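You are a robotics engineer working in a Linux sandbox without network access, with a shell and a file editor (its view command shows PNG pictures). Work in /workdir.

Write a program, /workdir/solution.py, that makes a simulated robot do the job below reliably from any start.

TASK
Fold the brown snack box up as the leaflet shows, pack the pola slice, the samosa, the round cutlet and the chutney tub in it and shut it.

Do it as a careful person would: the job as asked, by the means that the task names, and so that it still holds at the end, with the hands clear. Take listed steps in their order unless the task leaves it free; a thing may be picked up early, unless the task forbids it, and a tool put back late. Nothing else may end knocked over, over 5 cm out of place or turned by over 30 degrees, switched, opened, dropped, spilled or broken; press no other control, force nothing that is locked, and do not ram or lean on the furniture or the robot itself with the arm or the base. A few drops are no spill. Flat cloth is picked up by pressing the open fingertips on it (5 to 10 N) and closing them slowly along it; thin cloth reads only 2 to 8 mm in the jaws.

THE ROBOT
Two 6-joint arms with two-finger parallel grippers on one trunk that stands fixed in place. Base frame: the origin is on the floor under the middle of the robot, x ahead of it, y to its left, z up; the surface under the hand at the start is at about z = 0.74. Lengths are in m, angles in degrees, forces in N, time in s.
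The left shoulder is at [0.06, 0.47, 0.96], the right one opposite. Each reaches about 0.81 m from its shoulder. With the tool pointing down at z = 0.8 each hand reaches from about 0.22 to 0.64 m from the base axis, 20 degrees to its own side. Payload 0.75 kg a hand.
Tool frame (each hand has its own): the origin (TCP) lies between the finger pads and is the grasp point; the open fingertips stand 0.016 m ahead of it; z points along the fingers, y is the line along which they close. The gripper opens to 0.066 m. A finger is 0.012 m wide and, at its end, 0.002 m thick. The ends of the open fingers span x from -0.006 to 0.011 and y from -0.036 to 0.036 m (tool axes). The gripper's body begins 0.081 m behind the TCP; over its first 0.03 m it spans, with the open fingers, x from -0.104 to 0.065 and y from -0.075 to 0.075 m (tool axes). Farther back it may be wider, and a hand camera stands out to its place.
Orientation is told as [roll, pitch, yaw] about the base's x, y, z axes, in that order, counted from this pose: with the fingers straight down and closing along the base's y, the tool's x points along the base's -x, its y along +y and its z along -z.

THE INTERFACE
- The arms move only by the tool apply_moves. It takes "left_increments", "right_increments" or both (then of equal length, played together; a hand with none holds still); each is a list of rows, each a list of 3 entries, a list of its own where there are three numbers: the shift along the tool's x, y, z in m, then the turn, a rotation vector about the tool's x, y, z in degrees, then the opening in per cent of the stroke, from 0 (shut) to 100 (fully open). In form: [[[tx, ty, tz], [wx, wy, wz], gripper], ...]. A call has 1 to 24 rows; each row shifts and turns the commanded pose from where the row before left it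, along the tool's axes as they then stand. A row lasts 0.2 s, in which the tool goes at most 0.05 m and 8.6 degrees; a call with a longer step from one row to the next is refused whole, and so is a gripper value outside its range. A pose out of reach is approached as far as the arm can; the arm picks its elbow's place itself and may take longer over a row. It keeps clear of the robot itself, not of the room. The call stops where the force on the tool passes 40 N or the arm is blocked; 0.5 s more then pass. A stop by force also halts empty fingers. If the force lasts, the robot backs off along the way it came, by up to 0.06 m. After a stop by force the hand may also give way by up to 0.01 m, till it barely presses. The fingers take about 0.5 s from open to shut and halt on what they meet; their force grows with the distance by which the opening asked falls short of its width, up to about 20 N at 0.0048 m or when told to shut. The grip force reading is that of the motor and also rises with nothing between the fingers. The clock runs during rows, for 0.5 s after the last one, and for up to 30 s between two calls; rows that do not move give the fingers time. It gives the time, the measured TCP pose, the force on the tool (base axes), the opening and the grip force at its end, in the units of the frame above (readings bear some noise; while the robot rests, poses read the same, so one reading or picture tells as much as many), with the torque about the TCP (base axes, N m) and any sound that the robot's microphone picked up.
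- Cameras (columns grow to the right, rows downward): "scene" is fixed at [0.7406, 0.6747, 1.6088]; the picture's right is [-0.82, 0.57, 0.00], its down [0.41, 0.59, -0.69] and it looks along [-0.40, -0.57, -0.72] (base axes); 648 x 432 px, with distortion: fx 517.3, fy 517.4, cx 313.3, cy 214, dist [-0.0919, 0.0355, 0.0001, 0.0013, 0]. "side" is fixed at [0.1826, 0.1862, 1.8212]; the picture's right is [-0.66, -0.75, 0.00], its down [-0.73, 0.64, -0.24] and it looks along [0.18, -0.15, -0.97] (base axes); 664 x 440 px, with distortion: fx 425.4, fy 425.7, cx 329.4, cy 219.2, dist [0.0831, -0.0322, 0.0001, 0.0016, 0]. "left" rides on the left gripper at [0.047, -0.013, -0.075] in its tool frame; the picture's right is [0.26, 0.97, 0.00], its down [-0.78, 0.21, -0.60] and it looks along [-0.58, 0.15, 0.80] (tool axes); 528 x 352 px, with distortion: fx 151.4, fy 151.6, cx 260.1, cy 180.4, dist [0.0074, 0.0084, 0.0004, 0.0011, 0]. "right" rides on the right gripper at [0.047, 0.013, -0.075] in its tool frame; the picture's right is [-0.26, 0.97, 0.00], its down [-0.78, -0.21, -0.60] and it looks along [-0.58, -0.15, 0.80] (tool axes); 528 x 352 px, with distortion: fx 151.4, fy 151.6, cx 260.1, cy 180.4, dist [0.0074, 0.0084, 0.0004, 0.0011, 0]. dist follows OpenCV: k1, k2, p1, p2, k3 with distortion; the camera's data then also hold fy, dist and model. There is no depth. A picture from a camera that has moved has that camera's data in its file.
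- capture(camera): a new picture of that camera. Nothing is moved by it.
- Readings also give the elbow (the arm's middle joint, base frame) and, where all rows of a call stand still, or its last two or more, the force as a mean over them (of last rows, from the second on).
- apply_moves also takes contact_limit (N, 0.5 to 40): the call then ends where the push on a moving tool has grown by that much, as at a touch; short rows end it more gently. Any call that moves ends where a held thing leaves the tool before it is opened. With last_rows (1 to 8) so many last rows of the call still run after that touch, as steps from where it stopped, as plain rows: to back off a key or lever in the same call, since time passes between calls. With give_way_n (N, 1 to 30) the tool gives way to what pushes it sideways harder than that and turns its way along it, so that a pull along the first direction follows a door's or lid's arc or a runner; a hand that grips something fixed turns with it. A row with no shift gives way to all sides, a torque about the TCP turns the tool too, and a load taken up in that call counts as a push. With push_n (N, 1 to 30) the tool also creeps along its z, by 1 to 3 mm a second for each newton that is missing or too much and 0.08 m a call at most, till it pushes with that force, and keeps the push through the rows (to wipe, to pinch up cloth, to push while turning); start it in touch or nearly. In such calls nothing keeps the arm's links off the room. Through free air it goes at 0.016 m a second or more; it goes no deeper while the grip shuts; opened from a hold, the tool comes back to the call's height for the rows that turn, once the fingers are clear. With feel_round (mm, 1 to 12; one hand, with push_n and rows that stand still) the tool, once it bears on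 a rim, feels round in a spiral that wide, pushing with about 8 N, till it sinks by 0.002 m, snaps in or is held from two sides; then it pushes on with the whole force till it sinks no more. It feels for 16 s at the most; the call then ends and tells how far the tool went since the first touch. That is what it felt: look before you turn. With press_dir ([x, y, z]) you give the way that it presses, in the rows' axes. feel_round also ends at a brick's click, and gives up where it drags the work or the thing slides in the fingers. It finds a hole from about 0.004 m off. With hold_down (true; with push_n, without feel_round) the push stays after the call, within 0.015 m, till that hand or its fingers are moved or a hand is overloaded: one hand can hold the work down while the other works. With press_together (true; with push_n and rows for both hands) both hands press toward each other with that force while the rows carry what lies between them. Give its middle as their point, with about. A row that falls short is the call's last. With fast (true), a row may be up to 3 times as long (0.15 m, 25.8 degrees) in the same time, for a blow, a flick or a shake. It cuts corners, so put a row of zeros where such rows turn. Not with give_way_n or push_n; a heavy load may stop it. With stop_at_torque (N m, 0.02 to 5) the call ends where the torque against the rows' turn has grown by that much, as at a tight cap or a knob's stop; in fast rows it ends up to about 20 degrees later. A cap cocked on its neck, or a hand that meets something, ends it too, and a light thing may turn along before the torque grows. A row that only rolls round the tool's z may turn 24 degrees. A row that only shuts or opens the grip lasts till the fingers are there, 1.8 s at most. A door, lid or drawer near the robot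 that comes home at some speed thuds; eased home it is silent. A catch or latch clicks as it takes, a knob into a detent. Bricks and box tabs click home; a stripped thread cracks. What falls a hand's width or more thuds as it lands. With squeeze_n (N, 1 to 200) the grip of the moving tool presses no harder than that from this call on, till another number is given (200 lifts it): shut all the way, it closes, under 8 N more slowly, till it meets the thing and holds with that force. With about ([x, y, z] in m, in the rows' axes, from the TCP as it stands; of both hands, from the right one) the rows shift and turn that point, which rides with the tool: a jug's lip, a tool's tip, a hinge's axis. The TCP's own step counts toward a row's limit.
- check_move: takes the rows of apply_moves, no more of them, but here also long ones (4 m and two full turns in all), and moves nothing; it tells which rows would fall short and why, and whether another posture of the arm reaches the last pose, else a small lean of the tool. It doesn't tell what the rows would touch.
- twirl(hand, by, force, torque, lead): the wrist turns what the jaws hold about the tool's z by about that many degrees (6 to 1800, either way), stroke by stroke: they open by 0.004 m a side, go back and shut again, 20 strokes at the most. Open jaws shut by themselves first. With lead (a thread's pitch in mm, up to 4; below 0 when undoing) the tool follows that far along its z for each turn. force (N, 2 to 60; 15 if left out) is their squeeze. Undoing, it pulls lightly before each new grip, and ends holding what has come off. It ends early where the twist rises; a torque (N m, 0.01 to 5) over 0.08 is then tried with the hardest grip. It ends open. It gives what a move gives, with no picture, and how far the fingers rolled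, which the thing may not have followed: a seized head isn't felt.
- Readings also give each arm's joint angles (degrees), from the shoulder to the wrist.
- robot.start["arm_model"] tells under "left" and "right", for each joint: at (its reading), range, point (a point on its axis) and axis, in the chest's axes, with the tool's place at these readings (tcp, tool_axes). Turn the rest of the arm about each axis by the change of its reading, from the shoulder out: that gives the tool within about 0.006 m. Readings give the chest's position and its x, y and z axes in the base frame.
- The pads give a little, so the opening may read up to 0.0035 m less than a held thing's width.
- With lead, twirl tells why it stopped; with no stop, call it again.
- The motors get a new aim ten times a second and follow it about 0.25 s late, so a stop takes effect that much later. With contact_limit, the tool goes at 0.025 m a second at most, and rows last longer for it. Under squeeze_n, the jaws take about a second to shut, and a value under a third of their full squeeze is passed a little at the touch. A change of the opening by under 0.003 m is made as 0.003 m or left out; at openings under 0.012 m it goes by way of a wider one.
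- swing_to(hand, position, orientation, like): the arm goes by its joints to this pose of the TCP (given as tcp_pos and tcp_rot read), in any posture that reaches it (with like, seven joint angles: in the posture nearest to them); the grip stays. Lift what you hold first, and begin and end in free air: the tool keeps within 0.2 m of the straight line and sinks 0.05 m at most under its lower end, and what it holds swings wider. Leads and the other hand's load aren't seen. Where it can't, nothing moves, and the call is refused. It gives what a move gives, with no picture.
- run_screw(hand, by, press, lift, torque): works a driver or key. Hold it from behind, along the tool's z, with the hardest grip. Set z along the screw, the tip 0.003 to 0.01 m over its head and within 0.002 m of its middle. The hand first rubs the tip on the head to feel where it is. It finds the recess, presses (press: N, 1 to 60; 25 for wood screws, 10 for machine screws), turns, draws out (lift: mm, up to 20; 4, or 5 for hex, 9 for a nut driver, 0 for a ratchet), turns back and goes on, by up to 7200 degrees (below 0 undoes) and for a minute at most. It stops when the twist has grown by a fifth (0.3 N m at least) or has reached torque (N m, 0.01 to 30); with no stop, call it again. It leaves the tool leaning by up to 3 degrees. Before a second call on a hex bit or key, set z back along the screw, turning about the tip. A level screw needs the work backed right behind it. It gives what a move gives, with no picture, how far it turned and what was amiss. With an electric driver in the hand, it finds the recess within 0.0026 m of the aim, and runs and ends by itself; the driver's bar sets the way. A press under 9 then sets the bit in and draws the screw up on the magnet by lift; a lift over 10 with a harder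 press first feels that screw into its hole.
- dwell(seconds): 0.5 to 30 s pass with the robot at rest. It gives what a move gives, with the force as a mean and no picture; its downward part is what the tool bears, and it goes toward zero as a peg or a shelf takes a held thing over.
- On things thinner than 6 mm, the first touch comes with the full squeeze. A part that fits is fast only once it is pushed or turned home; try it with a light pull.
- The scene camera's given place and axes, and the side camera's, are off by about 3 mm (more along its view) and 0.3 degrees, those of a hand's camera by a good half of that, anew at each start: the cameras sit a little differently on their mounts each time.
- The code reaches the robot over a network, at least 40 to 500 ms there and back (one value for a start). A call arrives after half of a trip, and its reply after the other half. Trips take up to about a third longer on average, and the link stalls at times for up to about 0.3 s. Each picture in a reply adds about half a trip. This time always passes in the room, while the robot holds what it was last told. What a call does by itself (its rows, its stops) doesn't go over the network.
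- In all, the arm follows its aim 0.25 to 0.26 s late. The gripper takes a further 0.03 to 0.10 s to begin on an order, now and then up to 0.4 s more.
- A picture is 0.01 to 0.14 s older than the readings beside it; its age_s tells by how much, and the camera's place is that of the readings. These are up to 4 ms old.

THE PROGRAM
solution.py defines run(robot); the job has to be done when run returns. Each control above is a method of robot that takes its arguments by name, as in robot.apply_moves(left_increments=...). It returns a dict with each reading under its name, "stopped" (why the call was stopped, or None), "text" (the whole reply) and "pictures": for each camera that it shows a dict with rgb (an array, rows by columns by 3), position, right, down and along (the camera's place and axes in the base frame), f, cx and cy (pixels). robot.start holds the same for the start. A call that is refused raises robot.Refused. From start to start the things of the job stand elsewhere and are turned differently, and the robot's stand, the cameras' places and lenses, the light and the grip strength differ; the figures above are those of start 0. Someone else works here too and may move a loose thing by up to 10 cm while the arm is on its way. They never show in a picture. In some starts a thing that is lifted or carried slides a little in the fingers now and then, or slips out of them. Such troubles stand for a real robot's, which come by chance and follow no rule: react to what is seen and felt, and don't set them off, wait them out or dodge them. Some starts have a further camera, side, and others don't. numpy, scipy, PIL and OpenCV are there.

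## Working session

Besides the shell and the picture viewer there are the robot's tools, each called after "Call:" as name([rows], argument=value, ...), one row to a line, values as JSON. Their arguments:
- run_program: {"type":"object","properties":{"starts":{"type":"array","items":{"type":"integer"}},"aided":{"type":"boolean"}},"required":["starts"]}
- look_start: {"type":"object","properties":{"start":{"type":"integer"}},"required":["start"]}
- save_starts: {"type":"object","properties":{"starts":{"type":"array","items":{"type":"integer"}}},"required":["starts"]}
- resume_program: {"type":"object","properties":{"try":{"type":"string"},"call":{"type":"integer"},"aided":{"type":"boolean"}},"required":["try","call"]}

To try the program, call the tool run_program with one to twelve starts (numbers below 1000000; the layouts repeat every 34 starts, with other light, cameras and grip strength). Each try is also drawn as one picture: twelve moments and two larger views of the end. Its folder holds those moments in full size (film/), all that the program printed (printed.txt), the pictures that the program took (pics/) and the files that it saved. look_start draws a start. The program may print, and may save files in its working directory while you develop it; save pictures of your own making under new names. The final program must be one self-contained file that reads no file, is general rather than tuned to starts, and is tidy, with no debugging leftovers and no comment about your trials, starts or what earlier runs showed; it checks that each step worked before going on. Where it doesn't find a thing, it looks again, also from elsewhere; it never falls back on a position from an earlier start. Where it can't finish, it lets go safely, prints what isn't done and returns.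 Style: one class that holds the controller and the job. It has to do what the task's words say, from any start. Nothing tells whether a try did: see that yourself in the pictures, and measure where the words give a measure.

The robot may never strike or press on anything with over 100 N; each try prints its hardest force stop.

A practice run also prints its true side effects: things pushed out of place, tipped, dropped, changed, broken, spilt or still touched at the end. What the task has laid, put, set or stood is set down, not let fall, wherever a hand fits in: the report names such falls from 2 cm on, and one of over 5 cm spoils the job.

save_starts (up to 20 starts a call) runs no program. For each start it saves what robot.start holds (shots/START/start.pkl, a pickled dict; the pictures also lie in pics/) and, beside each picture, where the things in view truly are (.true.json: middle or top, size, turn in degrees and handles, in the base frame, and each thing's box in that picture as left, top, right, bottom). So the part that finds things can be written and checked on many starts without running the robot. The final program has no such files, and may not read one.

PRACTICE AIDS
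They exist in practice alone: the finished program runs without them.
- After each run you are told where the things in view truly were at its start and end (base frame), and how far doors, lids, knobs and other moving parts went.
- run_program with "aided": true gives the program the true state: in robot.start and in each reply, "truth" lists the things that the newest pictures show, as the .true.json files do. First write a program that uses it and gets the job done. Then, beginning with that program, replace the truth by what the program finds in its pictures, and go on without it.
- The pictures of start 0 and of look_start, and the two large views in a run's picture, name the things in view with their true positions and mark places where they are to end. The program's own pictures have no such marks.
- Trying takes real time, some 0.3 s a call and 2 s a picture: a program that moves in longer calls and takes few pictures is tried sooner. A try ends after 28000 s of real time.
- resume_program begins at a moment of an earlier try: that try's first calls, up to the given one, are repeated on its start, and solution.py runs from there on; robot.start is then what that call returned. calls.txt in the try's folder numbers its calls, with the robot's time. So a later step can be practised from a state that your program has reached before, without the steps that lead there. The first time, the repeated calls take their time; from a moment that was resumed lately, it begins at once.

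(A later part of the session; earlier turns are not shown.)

```bash
cd /workdir; cat src/c_arm.py src/d_control.py
```

```text
# ---------------------------------------------------------------- arms

HANDS = ('left', 'right')
JOINTS = [0, 1, 3, 4, 5, 6]
STIFFNESS = np.array([60.0, 280, 220, 42, 100, 10])             # N m per radian
LAG = np.radians([0.22, 0.72, 0.45, 0.2, 0.2, 0.36])            # by which friction keeps a joint behind
PLATFORM = (0.195, 0.88)                                        # front edge and top of the robot's stand
ARM_DOUBT = np.r_[[0.02, 0.02, 0.02, 0.04, 0.04, 0.04], [0.004] * 3, [0.012] * 3, [0.0018] * 3, [0.003] * 3]


def make_arm(start, hand):
    """An arm's model, and its state: what was commanded, aimed at and read."""
    model, chest = start['arm_model'][hand], np.array(start['chest position'])
    u, _, v = np.linalg.svd(np.array(model['tool_axes']).T)
    position, R = np.array(start[hand + '_tcp_pos']), from_rpy(start[hand + '_tcp_rot'])
    camera, axes = camera_pose(start['pictures'][hand])
    return SimpleNamespace(
        at=np.radians(model['at'])[JOINTS], limits=np.radians(model['range'])[JOINTS],
        points=np.array(model['point'])[JOINTS] + chest, axes=unit(np.array(model['axis'])[JOINTS]),
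        tcp=np.array(model['tcp']) + chest, R=u @ v, mount=(R.T @ (camera - position), axes @ R),
        error=np.zeros(len(ARM_DOUBT)), command=(position, R), q=np.radians(start[hand + '_joint angles'])[JOINTS],
        aim=None, adrift=True, heading=np.zeros(6), trim=np.zeros(6), load=np.zeros(6), opening=STROKE,
        laden=False)


def forward(arm, q):
    """Tool position and rotation, Jacobian and joint places of the arm as its motors tell it."""
    R, t, axes, points = np.eye(3), np.zeros(3), [], []
    for axis, point, step in zip(arm.axes, arm.points, spin(arm.axes * (q - arm.at)[:, None])):
        axes.append(R @ axis)
        points.append(R @ point + t)
        R, t = R @ step, t + R @ (point - step @ point)
    p, axes, points = R @ arm.tcp + t, np.array(axes), np.array(points)
    return p, R @ arm.R, np.vstack([np.cross(axes, p - points).T, axes.T]), points


def inverse(arm, p, R, q):
    """Joint angles near q for a pose as the motors tell it, and by how much they miss it."""
    for _ in range(40):
        here, facing, J, _ = forward(arm, q)
        miss = np.r_[p - here, 0.2 * rotvec(R @ facing.T)]
        if np.linalg.norm(miss) < 2e-5:
            break
        J[3:] *= 0.2
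        step = J.T @ np.linalg.solve(J @ J.T + 1e-5 * np.eye(6), miss)
        q = np.clip(q + step * min(1, 0.4 / abs(step).max()), *arm.limits.T)
    return q, np.linalg.norm(miss)


def true_pose(arm, q):
    """Where the tool really is at these joint readings."""
    p, R, _, _ = forward(arm, q + arm.error[:6])
    lean = spin(arm.error[9:12])
    return arm.points[1] + arm.error[6:9] + lean @ (p - arm.points[1]), lean @ R


def joints_for(arm, p, R, q):
    """The joint readings near q at which the tool really is at this pose, and by how much they miss it."""
    lean = spin(arm.error[9:12])
    q, miss = inverse(arm, arm.points[1] + lean.T @ (p - arm.points[1] - arm.error[6:9]), lean.T @ R, q + arm.error[:6])
    return q - arm.error[:6], miss


def allowed(arm, q, p, R, bend):
    """Whether the joints are in range, elbow and wrist are bent, and the hand is clear of stand and table."""
    margin = np.degrees(np.minimum(q - arm.limits[:, 0], arm.limits[:, 1] - q))
    hand = p + HAND @ R.T
    return (margin.min() > 5 and np.degrees(q[2]) > bend and abs(q[3]) < 2 and np.degrees(q[4]) > 9
            and hand[:, 2].min() > TABLE + 0.02 and not ((hand[:, 0] < PLATFORM[0]) & (hand[:, 2] < PLATFORM[1])).any())


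def posture(arm, p, R, bend=22):
    """Joint readings for a pose with the elbow up, or None where it is out of reach or meets the robot."""
    wrist = p - 0.2 * R[:, 2] - arm.points[1]
    seed = np.array([arm.axes[0, 2] * np.arctan2(wrist[1], wrist[0]), 0.5, 1.2, 0, 1.5, 0])
    _, facing, J, _ = forward(arm, seed)
    seed[5] = np.arctan2(np.cross(facing[:, 1], R[:, 1]) @ J[3:, 5], facing[:, 1] @ R[:, 1])
    q, miss = joints_for(arm, p, R, seed)
    return q if miss < 0.001 and allowed(arm, q, p, R, bend) else None


def track(arm, poses, bend=22):
    """Joint readings along straight lines through poses, or None where the arm cannot follow them."""
    joints = [posture(arm, poses[0]['p'], poses[0]['R'], bend)]
    if joints[0] is None:
        return None
    for first, second in zip(poses, poses[1:]):
        shift, twist = second['p'] - first['p'], rotvec(second['R'] @ first['R'].T)
        count = int(max(np.linalg.norm(shift) / 0.05, np.linalg.norm(twist) / 0.16)) + 1
        for t in np.arange(1, count + 1) / count:
            p, R = first['p'] + t * shift, spin(t * twist) @ first['R']
            q, miss = joints_for(arm, p, R, joints[-1])
            if miss > 0.001 or abs(q - joints[-1]).max() > 0.7 or not allowed(arm, q, p, R, bend):
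                return None
            joints.append(q)
    return np.array(joints)


def give(arm, q, load):
    """How far the joints yield to their own weight and to a force and torque that the tool exerts."""
    _, R, J, points = forward(arm, q)
    centres = np.array([(points[1] + points[2]) / 2, (points[2] + points[3]) / 2, points[4],
                        points[4] + R @ [-0.02, 0, 0.11]])
    weights = np.outer([0.45, 0.4, 0.25, 0.42], -9.8 * Z)
    sag = [np.cross(centres[first:] - points[j], weights[first:]).sum(0) @ J[3:, j]
           for j, first in enumerate((0, 0, 1, 2, 3, 3))]
    return (sag - J.T @ load) / STIFFNESS


def cross_matrix(v):
    return np.cross(np.eye(3), v)


# ---------------------------------------------------------------- the job

OTHER = dict(left='right', right='left')
PARKED = dict(left=np.array([0.3, 0.6, 1.0]), right=np.array([0.3, -0.45, 1.0]))
SET = 0.575             # the share of a fold that a crease keeps
LOCKED = dict({name: 89.6 for name in CREASES if 'side' in name or 'front' in name}, top=78.5, inner=100.5)
LID_FOLDS = ([dict(back=back, lid=-2) for back in range(20, 50, 3)] + [dict(back=87, lid=lid) for lid in range(45, 94, 3)]
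             + [dict(back=back, lid=lid) for back in range(40, 85, 5) for lid in range(5, 65, 5)])
SPOTS = [(0.039, 0.041), (0.028, 0.03), (-0.041, 0.041), (0.041, -0.04), (-0.04, -0.04), (-0.05, 0.03), (0.03, -0.05),
         (-0.05, -0.05), (0, 0.045), (0.045, 0), (0, -0.045), (-0.045, 0), (0, 0)]

# For each stage: the least x of the box's middle, how far that must be from the table's edge, the range of its
# y, and points of the box with the hand that works there and how far from its shoulder they may be.
STAGES = {
    'blank': (0.35, 0.05, (0.0, 0.24), [('left', 0.0965, 0, 0.55)]),
    'sides': (0.4, 0.105, (0.0, 0.28), [('left', 0.0965, -0.145, 0.575)]),
    'front': (0.365, 0.06, (0.0, 0.2), [('right', 0, -0.1, 0.56), ('left', 0, 0.04, 0.58)]),
    'lid': (0.387, 0.1, (0.05, 0.2), [('left', 0.11, 0.25, 0.54), ('right', 0, -0.01, 0.66)]),
    'packing': (0.375, 0.06, (0.02, 0.2), [('right', 0.04, 0.04, 0.665), ('left', 0, 0.02, 0.6)]),
}


class Failure(Exception):
    """A step that could not be done."""


class BoxPacker:
    PARTS = dict(left=slice(BOX_SIZE, BOX_SIZE + 18), right=slice(BOX_SIZE + 18, BOX_SIZE + 36),
                 scene=slice(BOX_SIZE + 36, BOX_SIZE + 42), side=slice(BOX_SIZE + 42, BOX_SIZE + 48))

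    def __init__(self, robot):
        self.robot = robot
        self.arms = {hand: make_arm(robot.start, hand) for hand in HANDS}
        self.fixed = {name: np.zeros(6) for name in ('scene', 'side') if name in robot.start['pictures']}
        self.doubt = np.diag(np.r_[np.zeros(BOX_SIZE), ARM_DOUBT, ARM_DOUBT, ([0.004] * 3 + [0.005] * 3) * 2] ** 2)
        self.box = self.table_edge = self.room = None
        self.unsure = {}            # crease -> the folds that it may have by now
        self.packed = {}            # food -> its outline in the box's frame
        self.clicks = 0
        self.note(robot.start)
        for arm in self.arms.values():
            arm.aim = arm.q

    # ------------------------------------------------------------ moving

    def note(self, reply):
        self.reading = reply
        self.clicks += sum(line.count('click') for line in reply['text'].splitlines() if line.startswith('heard'))
        for hand, arm in self.arms.items():
            arm.q, _ = inverse(arm, np.array(reply[hand + '_tcp_pos']), from_rpy(reply[hand + '_tcp_rot']),
                               np.radians(reply[hand + '_joint angles'])[JOINTS])

    def pose(self, hand):
        """Where the tool is."""
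        return true_pose(self.arms[hand], self.arms[hand].q)

    def aimed(self, hand):
        """Where the tool was last sent."""
        return true_pose(self.arms[hand], self.arms[hand].aim)

    def sync(self, hand):
        """Make the robot's commanded pose known again; the hand must be in free air."""
        arm = self.arms[hand]
        p, R, _, _ = forward(arm, arm.q - give(arm, arm.q, np.zeros(6)))
        angles = Rotation.from_matrix(R @ DOWN).as_euler('xyz', degrees=True)
        self.note(self.robot.swing_to(hand=hand, position=p.tolist(), orientation=angles.tolist(),
                                      like=self.reading[hand + '_joint angles']))
        arm.command, arm.aim, arm.heading, arm.trim, arm.load = (p, R), arm.q, np.zeros(6), np.zeros(6), np.zeros(6)
        arm.adrift = False

    def rows_to(self, hand, q, opening, load):
        """Rows that bring the joints to q, with their friction and their give made up for."""
        arm = self.arms[hand]
        arm.heading = np.clip(arm.heading + (q - arm.aim) / np.radians(0.06), -1, 1)
        arm.aim, arm.opening, arm.load = q, opening, load
        p, R, _, _ = forward(arm, q - give(arm, q, load) + LAG * arm.heading + arm.trim)
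        here, facing = arm.command
        twist = rotvec(facing.T @ R)
        count = int(max(np.linalg.norm(p - here) / 0.048, np.degrees(np.linalg.norm(twist)) / 8.4)) + 1
        arm.command = p, R
        return [[((facing @ spin(twist * i / count)).T @ (p - here) / count).tolist(),
                 np.degrees(twist / count).tolist(), float(np.clip(100 * opening / STROKE, 0, 100))]
                for i in range(count)]

    def play(self, hand, rows, **options):
        for first in range(0, len(rows), 24):
            self.note(self.robot.apply_moves(**{hand + '_increments': rows[first:first + 24]}, **options))
            if self.reading['stopped'] or 'out of reach' in self.reading['text']:
                self.drop_commands()
                raise Failure(f'the {hand} arm was stopped')

    def drop_commands(self):
        """After a stop the robot goes on from where the tools are."""
        for hand, arm in self.arms.items():
            arm.command, arm.adrift, arm.opening = forward(arm, arm.q)[:2], True, self.reading[hand + '_opening']
            arm.aim, arm.heading, arm.trim, arm.load = arm.q, np.zeros(6), np.zeros(6), np.zeros(6)

    def path_rows(self, hand, stops, speed=0.15, rate=35):
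        """Rows along straight lines through stops: dicts of p, R, opening and load, each kept if left out."""
        arm, rows = self.arms[hand], []
        before = dict(vars(arm))
        for stop in stops:
            (here, facing), load = self.aimed(hand), arm.load
            p, R = stop.get('p', here), stop.get('R', facing)
            twist = rotvec(R @ facing.T)
            count = int(max(np.linalg.norm(p - here) / speed, np.degrees(np.linalg.norm(twist)) / rate) / 0.2) + 1
            count = max(count, stop.get('rows', 1))
            for t in np.arange(1, count + 1) / count:
                q, miss = joints_for(arm, here + t * (p - here), spin(t * twist) @ facing, arm.aim)
                if miss > 0.004:
                    vars(arm).update(before)
                    raise Failure(f'the {hand} arm cannot reach {np.round(p, 3)}')
                rows += self.rows_to(hand, q, stop.get('opening', arm.opening),
                                     load + t * (stop.get('load', load) - load))
        return rows

    def follow(self, hand, stops, speed=0.15, rate=35, **options):
        self.play(hand, self.path_rows(hand, stops, speed, rate), **options)

    def headroom(self, p, least):
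        """The height at which a tool over p is clear of the card and of all else that lies on the table."""
        if self.box is None:
            return TABLE + least
        card = card_points(self.box)
        off = np.maximum(np.linalg.norm(card[:, :2] - p[:2], axis=1) - 0.08, 0)
        return max(TABLE + least, (card[:, 2] - off).max() + 0.033)

    def above(self, hand, p, R, least):
        """The point over p that has headroom, drawn toward the shoulder as far as the reach demands."""
        arm = self.arms[hand]
        high = np.r_[p[:2], max(p[2], self.headroom(p, least))]
        for _ in range(12):
            if high[0] < 0.3 or posture(arm, high, R, 12) is not None:
                break
            high = high + 0.005 * unit((arm.points[1] - high) * [1, 1, 0])
        return high

    def travel(self, hand, p, R, opening=None, least=0.085, level=False):
        """Go to a pose by the joints, over the top of everything; level keeps a load flat."""
        arm = self.arms[hand]
        goal = posture(arm, self.above(hand, p, R, least), R, 8)
        if goal is None:
            raise Failure(f'the {hand} arm cannot reach {np.round(p, 3)}')
        if not self.arms[OTHER[hand]].load.any() and abs(p[1]) < 0.4:
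            self.park(OTHER[hand])
        here, facing = self.aimed(hand)
        rows = self.path_rows(hand, [dict(p=self.above(hand, here, facing, least), load=np.zeros(6))])
        if arm.adrift:
            self.play(hand, rows)
            self.sync(hand)
            rows = []
        start = arm.aim
        count = int(np.degrees(abs(goal - start) / [4.5, 5, 6, 7, 7, 8]).max()) + 1
        for t in np.arange(1, count + 1) / count:
            q = start + t * (goal - start)
            point, axes = true_pose(arm, q)
            point[2] = max(point[2], self.headroom(point, least))
            upright = spin(np.cross(axes @ unit(facing[2] + t * (R[2] - facing[2])), Z)) @ axes
            for wish in [upright] * level + [axes]:
                raised, miss = joints_for(arm, point, wish, q)
                if miss < 0.01:
                    q = raised
                    break
            rows += self.rows_to(hand, q, arm.opening if opening is None else opening, np.zeros(6))
        self.play(hand, rows)
        if np.linalg.norm(self.aimed(hand)[0] - p) > 0.001:
            self.follow(hand, [dict(p=p, R=R)])

    def park(self, hand):
        """Take a hand out of the other one's way and out of the cameras' sight of the box."""
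        if np.linalg.norm(self.pose(hand)[0] - PARKED[hand]) > 0.03:
            self.travel(hand, PARKED[hand], DOWN, STROKE, 0.12)

    def settle(self, hand, within=0.0012, tries=4):
        """In free air, work off what the joints still miss of their aim."""
        arm = self.arms[hand]
< truncated lines 290-294 >
...s(0.06)
            onward = off & (miss * arm.heading > 0)
            arm.trim = arm.trim + miss * np.where(onward, 1, 0.3 * off)
            arm.heading = np.where(off & ~onward, np.sign(miss), arm.heading)
            self.play(hand, self.rows_to(hand, arm.aim, arm.opening, arm.load))

    def give_in(self, hand):
        """In touch, accept the tool's place as it is, so that only the load asked for acts on it."""
        arm = self.arms[hand]
        off = np.r_[self.pose(hand)[0] - self.aimed(hand)[0], 0, 0, 0]
        arm.trim = arm.trim + np.linalg.solve(forward(arm, arm.q)[2], off)

    def style(self, hand, poses, leans=(0, 10, -10, 20, -20, 30, -30)):
        """The way round and the lean in which the arm goes most easily through poses(flip, lean), or None."""
        arm, costs = self.arms[hand], {}
        for lean in leans:
            if costs and abs(lean) > min(costs.values()):
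                break
            for flip in (1, -1):
                path = poses(flip, lean)
                joints = track(arm, path)
                if joints is not None:
                    q = np.degrees(joints)
                    low = min((pose['p'] + HAND @ pose['R'].T)[:, 2].min() for pose in path) - TABLE
                    costs[flip, lean] = (abs(lean) + 2 * max(0, 35 - q[:, 2].min()) + 2 * max(0, 22 - abs(q[:, 4]).min())
                                         + 500 * max(0, 0.04 - low) + 0.03 * abs(q[0, 5] - np.degrees(arm.aim[5]))
                                         + 0.02 * abs(q[:, 5]).max())
        return min(costs, key=costs.get, default=None)

    def let_go(self, hand, opening, rise=0.03):
        """Ease the grip, stop pressing, open the jaws and draw back along the fingers."""
        eased = min(opening, max(self.reading[hand + '_opening'] + 0.005, 0.012))
        p, R = self.aimed(hand)
        self.follow(hand, [dict(opening=eased, rows=3), dict(load=np.zeros(6)), dict(p=p - 0.004 * R[:, 2]),
                           dict(opening=opening, rows=2), dict(p=p - rise * R[:, 2])], speed=0.08, squeeze_n=200)

    def withdraw(self):
        """Let go of whatever the hands hold or press, and park them."""
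        for hand in HANDS:
            for _ in range(3):
                try:
                    if np.linalg.norm(self.pose(hand)[0] - PARKED[hand]) > 0.03:
                        self.let_go(hand, min(STROKE, self.reading[hand + '_opening'] + 0.012), 0.025)
                        self.arms[hand].laden = False
                        self.park(hand)
                    break
                except (Failure, self.robot.Refused):
                    self.drop_commands()

    # ------------------------------------------------------------ looking

    def view(self, camera, picture=None):
        """A picture from where its camera is believed to be, and how that place follows from the errors."""
        picture = picture or self.robot.capture(camera=camera)['pictures'][camera]
        follows = np.zeros((6, len(self.doubt)))
        if camera in self.fixed:
            view = make_view(picture)
            follows[:, self.PARTS[camera]] = np.eye(6)
            return dict(moved_view(view, view['position'], self.fixed[camera]), follows=follows)
        arm = self.arms[camera]
        view = make_view(picture, arm.mount, self.reading[camera + '_opening'], arm.laden)
        q, _ = inverse(arm, *view['tool'], arm.q)
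        p, R = true_pose(arm, q)
        lever = R @ (arm.mount[0] + arm.error[12:15])
        stand, mount = np.eye(6), np.kron(np.eye(2), R)
        stand[:3, 3:], mount[:3, 3:] = -cross_matrix(p - arm.points[1]), cross_matrix(lever) @ R
        follows[:, self.PARTS[camera]] = np.hstack([forward(arm, q + arm.error[:6])[2], stand, mount])
        return dict(view, position=p + lever, axes=arm.mount[1] @ (R @ spin(arm.error[15:])).T, tool=(p, R),
                    follows=follows)

    def fit(self, views, box, shift, twist, reaches, unsure=()):
        """One fit of the box, from a guess that may be off by shift (m) and twist (degrees)."""
        creases = [(4 if name in self.unsure else 1.2) * (abs(box[name]) > 0.5 and name not in unsure) for name in CREASES]
        loose = np.r_[shift, shift, 0, 0, 0, np.radians([twist] + creases), np.zeros(len(self.doubt) - BOX_SIZE)]
        doubt = self.doubt + np.diag(loose ** 2)
        follows = np.vstack([np.eye(BOX_SIZE, len(doubt))] + [view['follows'] for view in views])
        jitter = np.concatenate([[1e-6] * BOX_SIZE] + [[0.0002] * 3 + [0.0003] * 3 if view['tool'] is None
                                                       else [0.0007] * 3 + [0.003] * 3 for view in views])
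        prior = follows @ doubt @ follows.T + np.diag(jitter ** 2)
        state, posterior, support = fit_box(box, views, prior, reaches, unsure)
        gain = np.linalg.solve(prior, follows @ doubt).T
        change = gain @ state
        found, visible = np.sum(list(support.values()), 0)
        seen = [moved_view(view, pivot(view), motion) for view, motion in zip(views, state[BOX_SIZE:].reshape(-1, 6))]
        return SimpleNamespace(box=moved_box(box, change), change=change, support=support, views=seen, found=found,
                               doubt=doubt - gain @ (prior - posterior) @ gain.T, share=found / max(visible, 60))

    def accept(self, fit):
        self.box, self.doubt = fit.box, (fit.doubt + fit.doubt.T) / 2
        self.doubt[6:BOX_SIZE] = self.doubt[:, 6:BOX_SIZE] = 0
        for hand, arm in self.arms.items():
            arm.error = arm.error + fit.change[self.PARTS[hand]]
        for name in self.fixed:
            self.fixed[name] = self.fixed[name] + fit.change[self.PARTS[name]]

    def look(self, *cameras, lost=False):
        """Find the box anew and measure the creases that have been worked on; returns how far it had moved."""
        views, before = [self.view(camera) for camera in cameras], self.box
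        fit = self.fit(views, before, 0.006, 2, (16, 12, 8, 5, 3, 3), self.unsure)
        if lost or fit.share < 0.6:
            views += [self.view(camera) for camera in self.fixed if camera not in cameras]
            guesses = [before] + [search_box(some, before, before['p'] - 0.15, before['p'] + 0.15,
                                             yaw_of(before['R']) + np.arange(-40, 41, 4))
                                  for some in (views, views[-len(self.fixed):])]
            fit = max((self.fit(views, guess, 0.012, 4, (20, 16, 12, 8, 5, 3, 3), self.unsure) for guess in guesses),
                      key=lambda fit: fit.share)
        self.check(fit)
        if fit.share < 0.45:
            raise Failure('the box is not to be made out')
        if self.unsure:
            box = dict(fit.box)
            for name in sorted(self.unsure, key=CREASES.index):
                box.update(max(self.unsure[name], key=lambda folds: fold_score(fit.views, dict(box, **folds), name)))
            fit = self.fit(views, box, 0.004, 1.5, (5, 3, 3))
        self.accept(fit)
        self.unsure = {}
        return np.linalg.norm(self.box['p'] - before['p']) + 0.1 * np.linalg.norm(rotvec(self.box['R'] @ before['R'].T))

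    def may_be(self, name, low, high, step=3):
        """Have the next look measure a crease between these angles."""
        self.unsure[name] = [{name: angle} for angle in np.arange(low, high + 1, step)]

    def approach(self, hand, pose, opening=STROKE):
        """Hover at a pose and look from there; what was planned holds only if the box is still about where it was."""
        self.travel(hand, pose['p'], pose['R'], opening)
        if self.look(hand) > 0.025:
            raise Failure('the box has moved')

    def view_from(self, hand, point, height, yaw=0, roll=0):
        """Go over a point to look at it, with the tool leaning and drawn toward the shoulder as far as it must."""
        outward = unit((point - self.arms[hand].points[1]) * [1, 1, 0])
        heading = turn(outward, roll) @ turn(Z, np.degrees(np.arctan2(outward[1], outward[0])) + yaw) @ DOWN
        for lean, short in [(lean, 0) for lean in (0, 10, 20, 30)] + [(35, 0.02 * n) for n in range(12)]:
            R = turn(np.cross(outward, Z), lean) @ heading
            p = point - short * outward - height * R[:, 2]
            p[2] = max(p[2], self.headroom(p, 0.085))
            if posture(self.arms[hand], p, R, 25) is not None:
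                break
        self.travel(hand, p, R, STROKE)

    def at(self, *point):
        """A point of the box's frame (m, z from the table) in the base frame."""
        return self.box['p'] + self.box['R'] @ (np.array(point) - CARD / 2 * Z)

    # ------------------------------------------------------------ the work place

    def survey(self):
        """Find the blank, learn from it how the arms truly stand, and map the table."""
        for hand in HANDS:
            self.sync(hand)
            self.park(hand)
        views = [self.view(camera) for camera in self.fixed]
        self.find_blank(views)
        for hand, middle in (('right', -0.13), ('left', 0.02)):
            for height, yaw, roll in ((0.16, 0, 0), (0.12, -65, 15), (0.12, 60, -15), (0.1, -25, -5)):
                self.view_from(hand, self.at(0, middle, 0), height, yaw, roll)
                picture, doubt = self.robot.capture(camera=hand)['pictures'][hand], self.doubt
                self.accept(self.fit([self.view(hand, picture)], self.box, 0, 0, (25, 25, 25, 16, 16, 12, 8, 5, 3)))
                self.doubt = doubt
                fit = self.fit([self.view(hand, picture)], self.box, 0, 0, (8, 5, 3, 3))
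                self.check(fit)
                if fit.share < 0.4:
                    raise Failure('the blank is not to be made out')
                self.accept(fit)
                views += fit.views
        self.table_edge, self.room = map_table(views, self.box)

    def find_blank(self, views):
        for _ in range(2):
            guess = search_box(views, flat_box(0, 0, 0), (0.2, -0.3), (0.75, 0.5), range(-180, 180, 4))
            fit = self.fit(views, guess, 0.01, 3, (8, 8, 5, 3, 3))
            self.check(fit)
            if fit.share > 0.5:
                return self.accept(fit)
            self.view_from('left', np.array([0.4, 0.15, TABLE]), 0.28)
            views = [self.view(camera) for camera in ('left', *self.fixed)]
        raise Failure('the blank is not to be seen')

    def place_box(self, stage):
        """Slide the box, unless it already lies well, to where the hands reach the points of a stage of the work."""
        nearest, support, span, reaches = STAGES[stage]
        outline = (card_points(self.box)[::4] - self.box['p']) @ self.box['R']
        flat = max(self.box['near side'], self.box['far side']) < 60

        def cost(places, yaw):
            points, R = places[:, None] + outline @ turn(Z, yaw).T, turn(Z, yaw)[:2, :2]
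            crowded = 0.02 - self.room(points) - np.minimum(points[..., 2] - TABLE, 0.02) * (points[..., 1] < places[:, 1:2])
            terms = [10 * crowded.max(1), 3 * (nearest - places[:, 0]), 5 * (self.table_edge + support - places[:, 0]),
                     span[0] - places[:, 1], places[:, 1] - span[1]]
            terms += [np.linalg.norm(places[:, :2] + R @ [x, y] - self.arms[hand].points[1, :2], axis=1) - most
                      for hand, x, y, most in reaches]
            return np.maximum(terms, 0).sum(0)

        for _ in range(4):
            here, yaw = self.box['p'], yaw_of(self.box['R'])
            places = np.array([(x, y, here[2]) for x in np.arange(0.3, 0.56, 0.005) for y in np.arange(-0.06, 0.36, 0.005)])
            costs = cost(places, yaw * flat)
            snug = np.max([cost(places + step, yaw * flat) for step in (0.01 * X, -0.01 * X, 0.012 * Y, -0.012 * Y)], 0)
            best = np.argmin(costs + 0.3 * snug + 0.01 * np.linalg.norm(places - here, axis=1))
            if (flat or abs(yaw) < 7) and cost(here[None], yaw)[0] < costs[best] + (0.06 if flat else 0.015):
                return
            self.trace('left', f'place {stage} {I(places[best][:2] * 1000)} {costs[best]:.3f} now {cost(here[None], yaw)[0]:.3f}')
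            (self.drag_blank if flat else self.shift_box)(places[best])

    def drag_blank(self, place):
        """Wipe the flat blank toward a place with the fingertips, which it follows by a little over half."""
        def pose(share, flip, lean, up=0.0, force=0.0):
            point = self.at(0, y, CARD + up) + (share / 0.6 - 1 / 3) * shift
            return pressing(tip_at(point, jaws_across(crease_frame(self.box, 'back'), 0, flip, lean)), point, -force * Z)

        shift = (place - self.box['p']) * min(1, 0.11 / np.linalg.norm(place - self.box['p']))
        for y in (0.03, 0.12, 0.22):
            style = self.style('left', lambda *style: [pose(0, *style, 0.07), pose(0, *style), pose(1, *style)], (0, 15, -15))
            if style:
                break
        else:
            raise Failure('the blank is out of reach')
        self.approach('left', pose(0, *style, 0.07))
        self.follow('left', [pose(0, *style, 0.008)], speed=0.08)
        self.follow('left', [pose(0, *style), dict(pose(0, *style, force=11), rows=3), pose(1, *style, force=11)], speed=0.05)
        self.lift_off('left')
        self.box['p'] = self.box['p'] + shift
        self.look('left', lost=True)

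    def shift_box(self, place):
        """Take a standing wall by its faces and slide the box to another place, square to the table."""
        def grip(share, flip, lean, height=0.022):
            box = dict(self.box, p=self.box['p'] + share * (place - self.box['p']),
                       R=turn(Z, (1 - share) * yaw_of(self.box['R'])))
            crease = crease_frame(box, name, along)
            out = -0.003 if name == 'front' else 0.008 / np.tan(np.radians(box[name]))
            return tip_at(in_plane(crease, out, height), jaws_across(crease, 0, flip, lean))

        for hand, name, along in (('left', 'near side', 0), ('left', 'far side', 0), ('left', 'far side', -0.06),
                                  ('left', 'near side', 0.06), ('right', 'front', 0), ('right', 'near side', -0.05)):
            style = self.box[name] >= 60 and self.style(hand, lambda *style: [
                grip(0, *style, 0.07), grip(0, *style), grip(0.5, *style), grip(1, *style), grip(1, *style, 0.07)],
                (0, 10, -10, 20, -20))
            if style:
                break
        else:
            raise Failure('no wall of the box is within reach')
        self.approach(hand, grip(0, *style, 0.07), 0.05)
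        self.follow(hand, [grip(0, *style, 0.055), grip(0, *style), dict(opening=0, rows=4)], speed=0.08, squeeze_n=12)
        self.trace(hand, f'grip {name} {along} {style}')
        if self.reading[hand + '_opening'] > 0.001:
            self.follow(hand, [grip(share, *style) for share in (0.25, 0.5, 0.75, 1)] + [dict(rows=2)], speed=0.08, rate=15)
            self.box.update(p=place, R=np.eye(3))
        self.let_go(hand, 0.04, 0.05)
        self.look(hand)
```

```bash
cd /workdir; cat src/e_fold.py; cat lab.py
```

```text
    # ------------------------------------------------------------ folding flaps that lie on the table

    def bearing(self, hand):
        """How hard the tool reads to press down."""
        return self.reading[hand + '_wrist_force'][2]

    def flap_way(self, name):
        """The place along a crease, the style and the most tilt with which the left hand can rock its flap, or None."""
        back = -np.sign(PANELS[name]['axis'][1]) * (-1 if 'side' in name else 0)
        for most in (42, 37, 32):
            for along in dict.fromkeys((0.0, 0.035 * back, 0.07 * back)):
                crease = crease_frame(self.box, name, along)
                style = crease.hinge[0] > self.table_edge - 0.003 and self.style('left', lambda flip, lean: [
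                    tip_at(in_plane(crease, out, up), jaws_across(crease, tilt, flip, lean))
                    for out, up, tilt in ((crease.length - 0.029, 0.06, -3), (crease.length - 0.029, 0, -3),
                                          (0.012, 0.015, most), (-0.003, 0, most))],
                    (0, 10, -10) if along != 0.07 * back else (0, 10, -10, 20, -20, 30, -30))
                if style:
                    return along, style, most
        return None

    def fold_flap(self, name, goal, least, stage):
        """Rock a flap up and curl it over to the goal, until it stays at the least angle."""
        for count in range(12):
            if count == 0 or self.flap_way(name) is None or (stage == 'blank' and self.box[name] >= 60):
                stage = 'sides' if stage == 'blank' and self.box[name] >= 60 else stage
                self.place_box(stage)
            way = self.flap_way(name)
            if way is None:
                raise Failure(f'the {name} is out of reach')
            crease = crease_frame(self.box, name, way[0])
            out = max(crease.length * np.cos(np.radians(crease.angle)) - 0.029, -0.012)
            self.approach('left', tip_at(in_plane(crease, out, 0.066), jaws_across(crease, 0, *way[1])))
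            angle = self.box[name]
            if angle < least:
                self.may_be(name, max(angle - 6, 0), min(angle + 75, 105))
                if angle < 29:
                    self.rock(name, *way, goal, (0, 0.4, -0.3)[count % 3])
                elif self.curl(name, way[0], goal):
                    goal = min(goal + 5, 172)
                self.look('left')
            if self.box[name] >= least:
                return
        raise Failure(f'the {name} does not stay up')

    def unhook(self, pose, tilt, width):
        """Open the jaws about the fingertip that stands on the card, and lift them off."""
        self.follow('left', [dict(pose(tilt + t * (20 - tilt), width + t * (STROKE - width), 12),
                                  opening=width + t * (STROKE - width)) for t in np.linspace(0, 1, 9)[1:]], squeeze_n=200)
        p, _ = self.aimed('left')
        self.follow('left', [dict(load=np.zeros(6)), dict(p=p + 0.01 * Z), dict(p=p + 0.055 * Z)], speed=0.08)
        self.trace('left', 'off')

    def rock(self, name, along, style, most, goal, nudge):
        """With one finger pressing at the crease, shut the other on the flap's edge and rock both inward.

        A low flap follows by friction, for which the outer finger must reach down to the table and the arm
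        pushes inward as well; a higher one slides into the jaws."""
        hand, (flip, lean), crease = 'left', style, crease_frame(self.box, name, along)
        edge = (in_plane(crease, crease.length, -CARD / 2, crease.angle) - crease.hinge) @ crease.out
        press, push, inset, least = (27, 8, 0.004, edge - 0.012) if crease.angle < 12 else (22, 0, 0.002, 0)
        level = nudge - np.degrees(0.0028 / (edge + inset)) if crease.angle < 4 else -3

        def pose(tilt, opening, force, push=0.0, inset=inset, outward=0.008):
            point = in_plane(crease, -inset, CARD / 2)
            return pressing(tip_at(point, jaws_across(crease, tilt, flip, lean), -flip * opening / 2),
                            point + outward * crease.out, -force * Z - push * crease.out)

        wide = min(STROKE, edge + inset + 0.01)
        start = pose(level, wide, 0, 0, inset + 0.005)
        self.follow(hand, [dict(start, p=start['p'] + 0.006 * Z, opening=wide)], speed=0.08)
        self.settle(hand)
        self.follow(hand, [start, dict(pose(level, wide, 7, 0, inset + 0.005, 0.02), rows=2), dict(opening=edge + inset, rows=3),
                           dict(load=pose(level, edge, press - 7)['load'], rows=3)], speed=0.03)
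        self.trace(hand, f'touch {along} {style} {most} {level:.1f}')
        self.give_in(hand)
        force = min(press, press + 27 - self.bearing(hand))
        self.follow(hand, [dict(pose(level, edge + inset, force), rows=2), dict(opening=least, rows=4 if push else 6),
                           dict(load=pose(level, edge, force, push)['load'], rows=2)], squeeze_n=8 if push else 15)
        self.trace(hand, f'pinch {np.degrees(np.arcsin(flip * self.pose(hand)[1][2, 1])):.1f}')
        most, width = min(most, goal - 25), self.reading[hand + '_opening'] + 0.002
        self.follow(hand, [dict(rows=1)] + [pose(tilt, width, force - max(tilt - 15, 0) / 7, push)
                                            for tilt in np.linspace(level, most, 10)[1:]] + [dict(rows=3)], squeeze_n=15)
        self.trace(hand, 'rock')
        self.unhook(pose, most, self.reading[hand + '_opening'] + 0.002)

    def curl(self, name, along, goal):
        """With one finger standing well inside a raised flap, lift and push it over with the other.

        Returns whether the jaws could get as far as the goal from the flap's present angle."""
        hand, crease = 'left', crease_frame(self.box, name, along)

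        def pose(flip, lean, tilt, opening, force=0.0, grip=0.0):
            return dict(pressing(tip_at(point, jaws_across(crease, tilt, flip, lean), -flip * opening / 2), point,
                                 -force * Z), opening=opening - grip)

        for most in (33, 28, 23, 18):
            inset, way = curl_plan(crease.length, crease.angle, most, goal)
            point = in_plane(crease, -inset, CARD / 2)
            style = self.style(hand, lambda *style: [pose(*style, way[0, 1], STROKE), pose(*style, *way[len(way) // 2, 1:]),
                                                     pose(*style, *way[-1, 1:])])
            if style:
                break
        else:
            raise Failure(f'the {name} is out of reach')
        start = pose(*style, way[0, 1], STROKE)
        self.travel(hand, start['p'] + 0.006 * Z, start['R'], STROKE, 0.08)
        self.settle(hand)
        self.follow(hand, [start, dict(pose(*style, way[0, 1], STROKE, 16), rows=3)], speed=0.03)
        force = 23 + np.clip(19 - self.bearing(hand), -10, 8)
        self.trace(hand, f'anchor {inset * 1000:.0f} {style} {most} {force:.0f}')
        self.follow(hand, [dict(pose(*style, way[0, 1], STROKE, force), rows=2)])
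        for part in np.array_split(way, min(4, len(way))):
            self.follow(hand, [pose(*style, tilt, width, force, np.interp(fold, [50, 90], [0.004, 0.0025]))
                               for fold, tilt, width in part], rate=25, squeeze_n=11 if part[-1, 0] < 75 else 16)
            force += 0.8 * ((20 if part[-1, 0] < 105 else 16) - self.bearing(hand))
            self.trace(hand, f'curl {I(part[-1] * [1, 1, 1000])} {force:.0f}')
        self.follow(hand, [dict(rows=14)])
        self.unhook(lambda *where: pose(*style, *where), *way[-1, 1:])
        return way[-1, 0] > goal - 1

    # ------------------------------------------------------------ ears and front wall

    def turn_ear(self, name, goal):
        """Take an ear by its faces and turn it about its upright crease to this angle and back."""
        hand, side = 'left', PANELS[name]['parent']

        def grip(fold, flip, lean, depth=0.0, force=0.0):
            crease = crease_frame(dict(self.box, **{side: 87}) if self.box[name] < 45 else self.box, name)
            down = -crease.axis * np.sign(crease.axis[2])
            across = turn(crease.axis, fold) @ crease.up
            along = turn(across, lean) @ down
            R = np.array([np.cross(flip * across, along), flip * across, along]).T
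            return pressing(tip_at(in_plane(crease, 0.045, 0, fold) + depth * down, R), crease.hinge, force * down)

        style = self.style(hand, lambda *style: [grip(fold, *style) for fold in np.linspace(self.box[name], goal, 5)],
                           (0, 6, -6, 12, -12))
        if style is None:
            raise Failure(f'the {name} is out of reach')
        self.may_be(name, self.box[name] - 21, self.box[name] + 9)
        self.approach(hand, grip(self.box[name], *style, -0.045), 0.04)
        angle = self.box[name]
        self.may_be(name, angle - 6, 111)
        self.follow(hand, [grip(angle, *style, -0.035), grip(angle, *style), dict(opening=0, rows=4)], speed=0.08,
                    squeeze_n=200)
        self.trace(hand, f'grip {style}')
        if self.reading[hand + '_opening'] > 0.001:
            self.follow(hand, [grip(fold, *style, 0, 4) for fold in np.linspace(angle, goal, 2 + int((goal - angle) / 8))]
                        + [dict(rows=15)], rate=45)
            self.trace(hand, f'ear {goal:.0f}')
            self.follow(hand, [grip(fold, *style, 0, 4) for fold in np.linspace(goal, goal * 0.6, 7)[1:]], rate=45)
        self.let_go(hand, 0.03, 0.05)
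        self.follow(hand, [dict(opening=STROKE, rows=3)])
        self.look(hand)

    def hold_down(self, hand, y, force):
        """Press on the base with both fingers, leaning away from the other hand, and stay there."""
        def pose(flip, lean, up=0.0):
            return tip_at(self.at(0, y, CARD + up), jaws_across(crease_frame(self.box, 'near side'), 0, flip, lean))

        style = next(style for style in ((1, 32), (1, -32), (-1, 32), (-1, -32))
                     if pose(*style)['R'][2, 0] > 0 and (pose(*style)['R'][1, 2] < 0) == (hand == 'left'))
        self.approach(hand, pose(*style, 0.07), 0.04)
        self.follow(hand, [pose(*style, 0.01)], speed=0.1)
        self.follow(hand, [pose(*style), dict(pressing(pose(*style), self.at(0, y, CARD), -force * Z), rows=3)], speed=0.04)
        self.trace(hand, 'hold')

    def lift_off(self, hand):
        p, R = self.aimed(hand)
        self.follow(hand, [dict(load=np.zeros(6), rows=2), dict(p=p - 0.03 * R[:, 2]), dict(p=p - 0.09 * R[:, 2])],
                    speed=0.1)

    def lift_front(self):
        """Take the raised flange by its faces and pull the front wall up with it."""
        def grip(share, flip, lean, out=0.026, force=0.0):
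            crease, box = crease_frame(self.box, 'front'), self.box
            wall = np.interp(share, [0, 1], [box['front'], 76])
            flange = np.interp(share, [0, 0.7], [box['front'] + box['top'] + box['inner'], 114])
            point = in_plane(crease, 0.054 - 0.004 * share, 0, wall) + out * turn(crease.axis, flange) @ crease.out
            return pressing(tip_at(point, jaws_across(crease, flange - 90, flip, lean)), point,
                            force * turn(crease.axis, wall) @ crease.up)

        hand = 'right'
        style = self.style(hand, lambda *style: [grip(0, *style, 0.07), grip(0, *style), grip(1, *style)])
        if style is None:
            raise Failure('the front wall is out of reach')
        self.approach(hand, grip(0, *style, 0.07), 0.045)
        self.unsure['front'] = [dict(front=wall, top=0, inner=inner) for wall in range(0, 61, 4) for inner in range(30, 91, 8)]
        self.follow(hand, [grip(0, *style, 0.06), grip(0, *style), dict(opening=0, rows=4)], speed=0.08, squeeze_n=200)
        self.trace(hand, f'grip {style}')
        for part in np.array_split(np.linspace(0, 1, 13)[1:], 3):
            self.follow(hand, [grip(t, *style, force=5 - 2 * t) for t in part], speed=0.06)
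            self.trace(hand, f'lift {part[-1]:.2f}')
        self.follow(hand, [dict(rows=5), grip(0.75, *style), grip(0.5, *style)], speed=0.06)
        self.let_go(hand, STROKE, 0.05)
        self.trace(hand, 'off')
        self.look(hand)

    def roll_front(self):
        """Stand the front wall up with one finger, roll its flange over the ears with the other and click it home."""
        def astride(wall, height, tilt, opening, flip, lean, push=0.0, press=0.0, off=0.0):
            """The outer fingertip on the wall at this height, the inner one pressing down."""
            crease = crease_frame(self.box, 'front')
            point = in_plane(crease, height, -CARD / 2, wall) + off * crease.out
            R = jaws_across(crease, tilt, flip, lean)
            pose = tip_at(point, R, flip * opening / 2)
            load = pressing(pose, point, push * turn(crease.axis, wall) @ crease.up)['load']
            return dict(pose, load=load + pressing(pose, point - flip * opening * R[:, 1], -press * Z)['load'],
                        opening=opening, rows=2)

        def rolled(total, *style):
            """With the inner fingertip on the flange, when that is folded this far from the wall."""
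            top = np.radians(np.interp(total - bent, [0, 40, 120], [0, 20, 80]))
            tip = 0.048j + 0.0065j * np.exp(-1j * top) + (0.033j - CARD / 2) * np.exp(-1j * np.radians(total))
            height = min(0.042, tip.imag)
            span = tip + CARD / 2 - 1j * height
            effort = np.interp(total - bent, [0, 40, 120], [0, 5, 9])
            return astride(91, height, -np.degrees(np.angle(span)), abs(span) - 0.0002 * effort, *style, 4,
                           effort * np.sin(np.radians(total)))

        def way(*style):
            wall = self.box['front']
            first = astride(wall, 0.034, 0, STROKE, *style, off=0.008 + 0.02 * np.cos(np.radians(wall)))
            over = -np.interp(bent, [45, 65, 90], [54, 43, 25])
            return ([dict(first, p=first['p'] + up * Z) for up in (0.06, 0.045, 0)]
                    + [astride(70, 0.036, 0, STROKE, *style, 2), astride(91, 0.038, -10, STROKE, *style, 4),
                       astride(91, 0.042, over, STROKE, *style, 4)]
                    + [rolled(total, *style) for total in np.linspace(bent, 178, 10)])

        hand, bent = 'right', self.box['top'] + self.box['inner']
        style = self.style(hand, way)
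        if style is None:
            raise Failure('the front wall is out of reach')
        self.approach(hand, way(*style)[0])
        stops, clicks = way(*style), self.clicks
        self.unsure['front'] = [dict(front=wall, top=top, inner=inner) for wall in range(20, 90, 5)
                                for top, inner in ((0, 60), (20, 60), (45, 55), (50, 70))] + [LOCKED]
        self.follow(hand, stops[1:3], speed=0.08)
        self.settle(hand)
        for stop in stops[3:]:
            self.follow(hand, [stop], speed=0.05)
            self.trace(hand, f'roll {stop["opening"] * 1000:.0f}')
        self.follow(hand, [dict(opening=0, rows=6)], squeeze_n=14)
        self.trace(hand, 'shut')
        for force in (12, 20, 27, 33, 39):
            if self.clicks > clicks or self.bearing(hand) > 30 or self.reading[hand + '_opening'] > 0.014:
                break
            self.follow(hand, [dict(load=np.r_[-force * Z, 0, 0, 0], rows=4)])
            self.trace(hand, f'drag {force}')
        self.follow(hand, [dict(load=np.zeros(6), rows=2)])
        self.let_go(hand, 0.03 if self.clicks > clicks else STROKE, 0.075)
        self.trace(hand, 'off')
        if self.clicks > clicks:
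            self.box.update(LOCKED)
        self.look(hand)
import os,sys,pickle,glob,time,traceback
exec(compile(''.join(open(f).read() for f in sorted(glob.glob('/workdir/src/[a-y]_*.py'))),'ALL','exec'))
np.set_printoptions(precision=4,suppress=True,linewidth=220)
TN={'front':'front wall','top':'wall top','inner':'inner wall','back':'back wall','lid':'lid','tuck':'lid flap','near side':'left side','far side':'right side','near front ear':'left front ear','far front ear':'right front ear','near back ear':'left back ear','far back ear':'right back ear','near wing':'left lid wing','far wing':'right lid wing'}
def I(v): return ','.join(str(int(round(x))) for x in v)
def short(k): return ''.join(w[0] for w in k.split()) if ' ' in k else k
def draw(view,box,scale=1):
    im=cv2.resize(view['rgb'].clip(0,255).astype('u1')[...,::-1],None,fx=scale,fy=scale,interpolation=cv2.INTER_CUBIC)
    r=visible_rims(view,panel_frames(box))
    if len(r['index']):
        off,cl=find_edges(view,r,3)
        for p,b,o,c in zip(r['pixel'],r['bare'],off,cl):
            col=((0,255,0) if b else (255,255,0)) if c>.3 and abs(o)<1.6 else (0,0,255)
            cv2.circle(im,tuple(np.round(((p+.5)*scale-.5)*16).astype(int)),int(14*scale**.5),col,-1,cv2.LINE_AA,4)
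    cs,_=cv2.findContours(cv2.resize(view['hidden'],None,fx=scale,fy=scale).astype('u1'),0,2); cv2.drawContours(im,cs,-1,(255,0,255),1)
    return im
class Spy:
    def __init__(s,robot):
        s.r=robot; s.start=robot.start; s.Refused=robot.Refused; s.T={}; s.n=0; s.up(robot.start); s.pics=[]
    def up(s,r):
        for t in r.get('truth') or []: s.T[t['name'].replace('brown snack box','').strip()]=t
    def __getattr__(s,k):
        def f(**kw):
            r=getattr(s.r,k)(**kw); s.up(r); s.n+=1
            if k=='capture': s.pics.append((kw['camera'],r['pictures'][kw['camera']]))
            if r.get('stopped') or 'out of reach' in r['text']: print('   !!',s.n,k,str(r.get('stopped'))[:90],[l[20:260] for l in r['text'].split('\n') if 'reach' in l])
            snd=[l for l in r['text'].split('\n') if 'heard' in l]
            if snd: print('   ~~',s.n,snd)
            return r
        return f
class Lab(BoxPacker):
    def __init__(s,robot,run=None,n=0):
        sys.stdout=open('out.txt','w',buffering=1); s.spy=s.robot=Spy(robot); s.k=0; s.done=0; s.last={}; s.t0=time.time()
        if run: s.load(run,n)
        else: super().__init__(s.spy)
    def tbox(s,box=None):
        T=s.spy.T; b=dict(box or s.box or flat_box(0,0,0))
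        if '' in T: b['p']=np.array(T['']['centre'][:2]+[.7415]); b['R']=turn(Z,T['']['yaw'])
        for k,n in TN.items():
            if n in T: b[k]=T[n]['now']
        return b
    def ang(s):
        T=s.spy.T
        if '' not in T: return ''
        b=T['']; now={short(k):T[n]['now'] for k,n in TN.items() if n in T}; now['T']=np.array(b['centre'][:2]+[b['yaw']/1e3])*1e3; now['tilt']=b['tilt']
        ch=[k for k in now if np.max(abs(now[k]-s.last.get(k,0)))>.9]; s.last.update({k:now[k] for k in ch})
        return ' '.join(f"{k}={I(np.atleast_1d(now[k]))}" for k in ch)
    def trace(s,h,tag=''):
        if s.box is None: return print(tag)
        r=s.reading; p,R=s.pose(h); a,A=s.aimed(h); Rb=s.box['R']
        print(f"{s.spy.n:3d} {tag} {h[0]}",I(Rb.T@(p-s.at(0,0,0))*1e3),'e',I(Rb.T@(p-a)*1e3),'F',I(Rb.T@r[h+'_wrist_force']),'o',round(r[h+'_opening']*1e3,1),s.ang())
        if 'TROUBLE' in tag and 'stopped' not in tag: print('   ',' < '.join(f.name for f in traceback.extract_tb(sys.exc_info()[2])[::-1][:4]))
    show=trace
    def check(s,fit):
        if fit.share<.6: print(f'   weak {fit.found:.0f} {fit.share:.2f} views {len(fit.views)}'); [cv2.imwrite(f'weak{s.spy.n:04d}_{i}.jpg',draw(v,fit.box,1.5)) for i,v in enumerate(fit.views)]
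    def accept(s,fit):
        old=s.box or fit.box; super().accept(fit); b=s.box; t=s.tbox()
        if s.room is None or not hasattr(s,'bias'): s.bias=b['p']-t['p']
        bad=(np.linalg.norm((b['p']-t['p']-s.bias)[:2])>.0045 or any(abs(b[k]-t[k])>6 for k in s.unsure) or fit.share<.55) and '' in s.spy.T
        print(f"{s.spy.n:3d} {'BADFIT' if bad else 'FIT'} {fit.found:.0f} {fit.share:.2f} d",I((b['p']-t['p']-s.bias)[:2]*1e3),round(yaw_of(b['R'])-yaw_of(t['R']),1),' '.join(f"{short(k)}={b[k]:.0f}/{t[k]:.0f}"+'!'*int(abs(b[k]-t[k])>5) for k in CREASES if k in s.unsure or (abs(b[k]-t[k])>9 and '' in s.spy.T) or abs(b[k]-old[k])>4))
        for i,v in enumerate(fit.views): cv2.imwrite(f'fit{s.spy.n:04d}_{i}.jpg',draw(v,b,1.5))
    def look(s,*c,**k):
        st=s.state(); s.spy.pics=[]
        try: return super().look(*c,**k)
        finally: pickle.dump((st,{k:v for k,v in s.reading.items() if k!='pictures'},c,s.spy.pics,s.tbox()),open(f'look{s.spy.n:04d}.pkl','wb'))
    def state(s):
        d={k:v for k,v in s.__dict__.items() if k not in('robot','spy','reading','room','t0')}
        if s.room is not None: d['room_']=[c.cell_contents for c in s.room.__closure__]
        return pickle.dumps(dict(d,TT=s.spy.T))
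    def setstate(s,b):
        s.__dict__.update(pickle.loads(b)); s.room=None
        if hasattr(s,'room_'):
            low,room,step=s.room_; s.room=lambda points: sample(room,(points[...,:2]-low)/step)
    def dump(s):
        open(f'state{s.spy.n}.pkl','wb').write(s.state()); print('dump',s.spy.n,'step',s.done,f'real {time.time()-s.t0:.0f}s')
    def load(s,run,n):
        s.setstate(open(glob.glob(f'/workdir/runs/{run}*/state{n}.pkl')[0],'rb').read()); s.spy.T=s.TT; s.spy.up(s.spy.start); c=s.clicks; s.note(s.spy.start); s.clicks=c; s.spy.n=n
    def go(s,upto=99,tries=3):
        steps=s.steps()
        while s.done<min(upto,len(steps)):
            print('==',steps[s.done][0])
            if s.attempt(steps[s.done][1],tries): print('GAVE UP'); break
            s.done+=1; s.dump()
        if s.done==len(steps): s.withdraw(); print('DONE')
```

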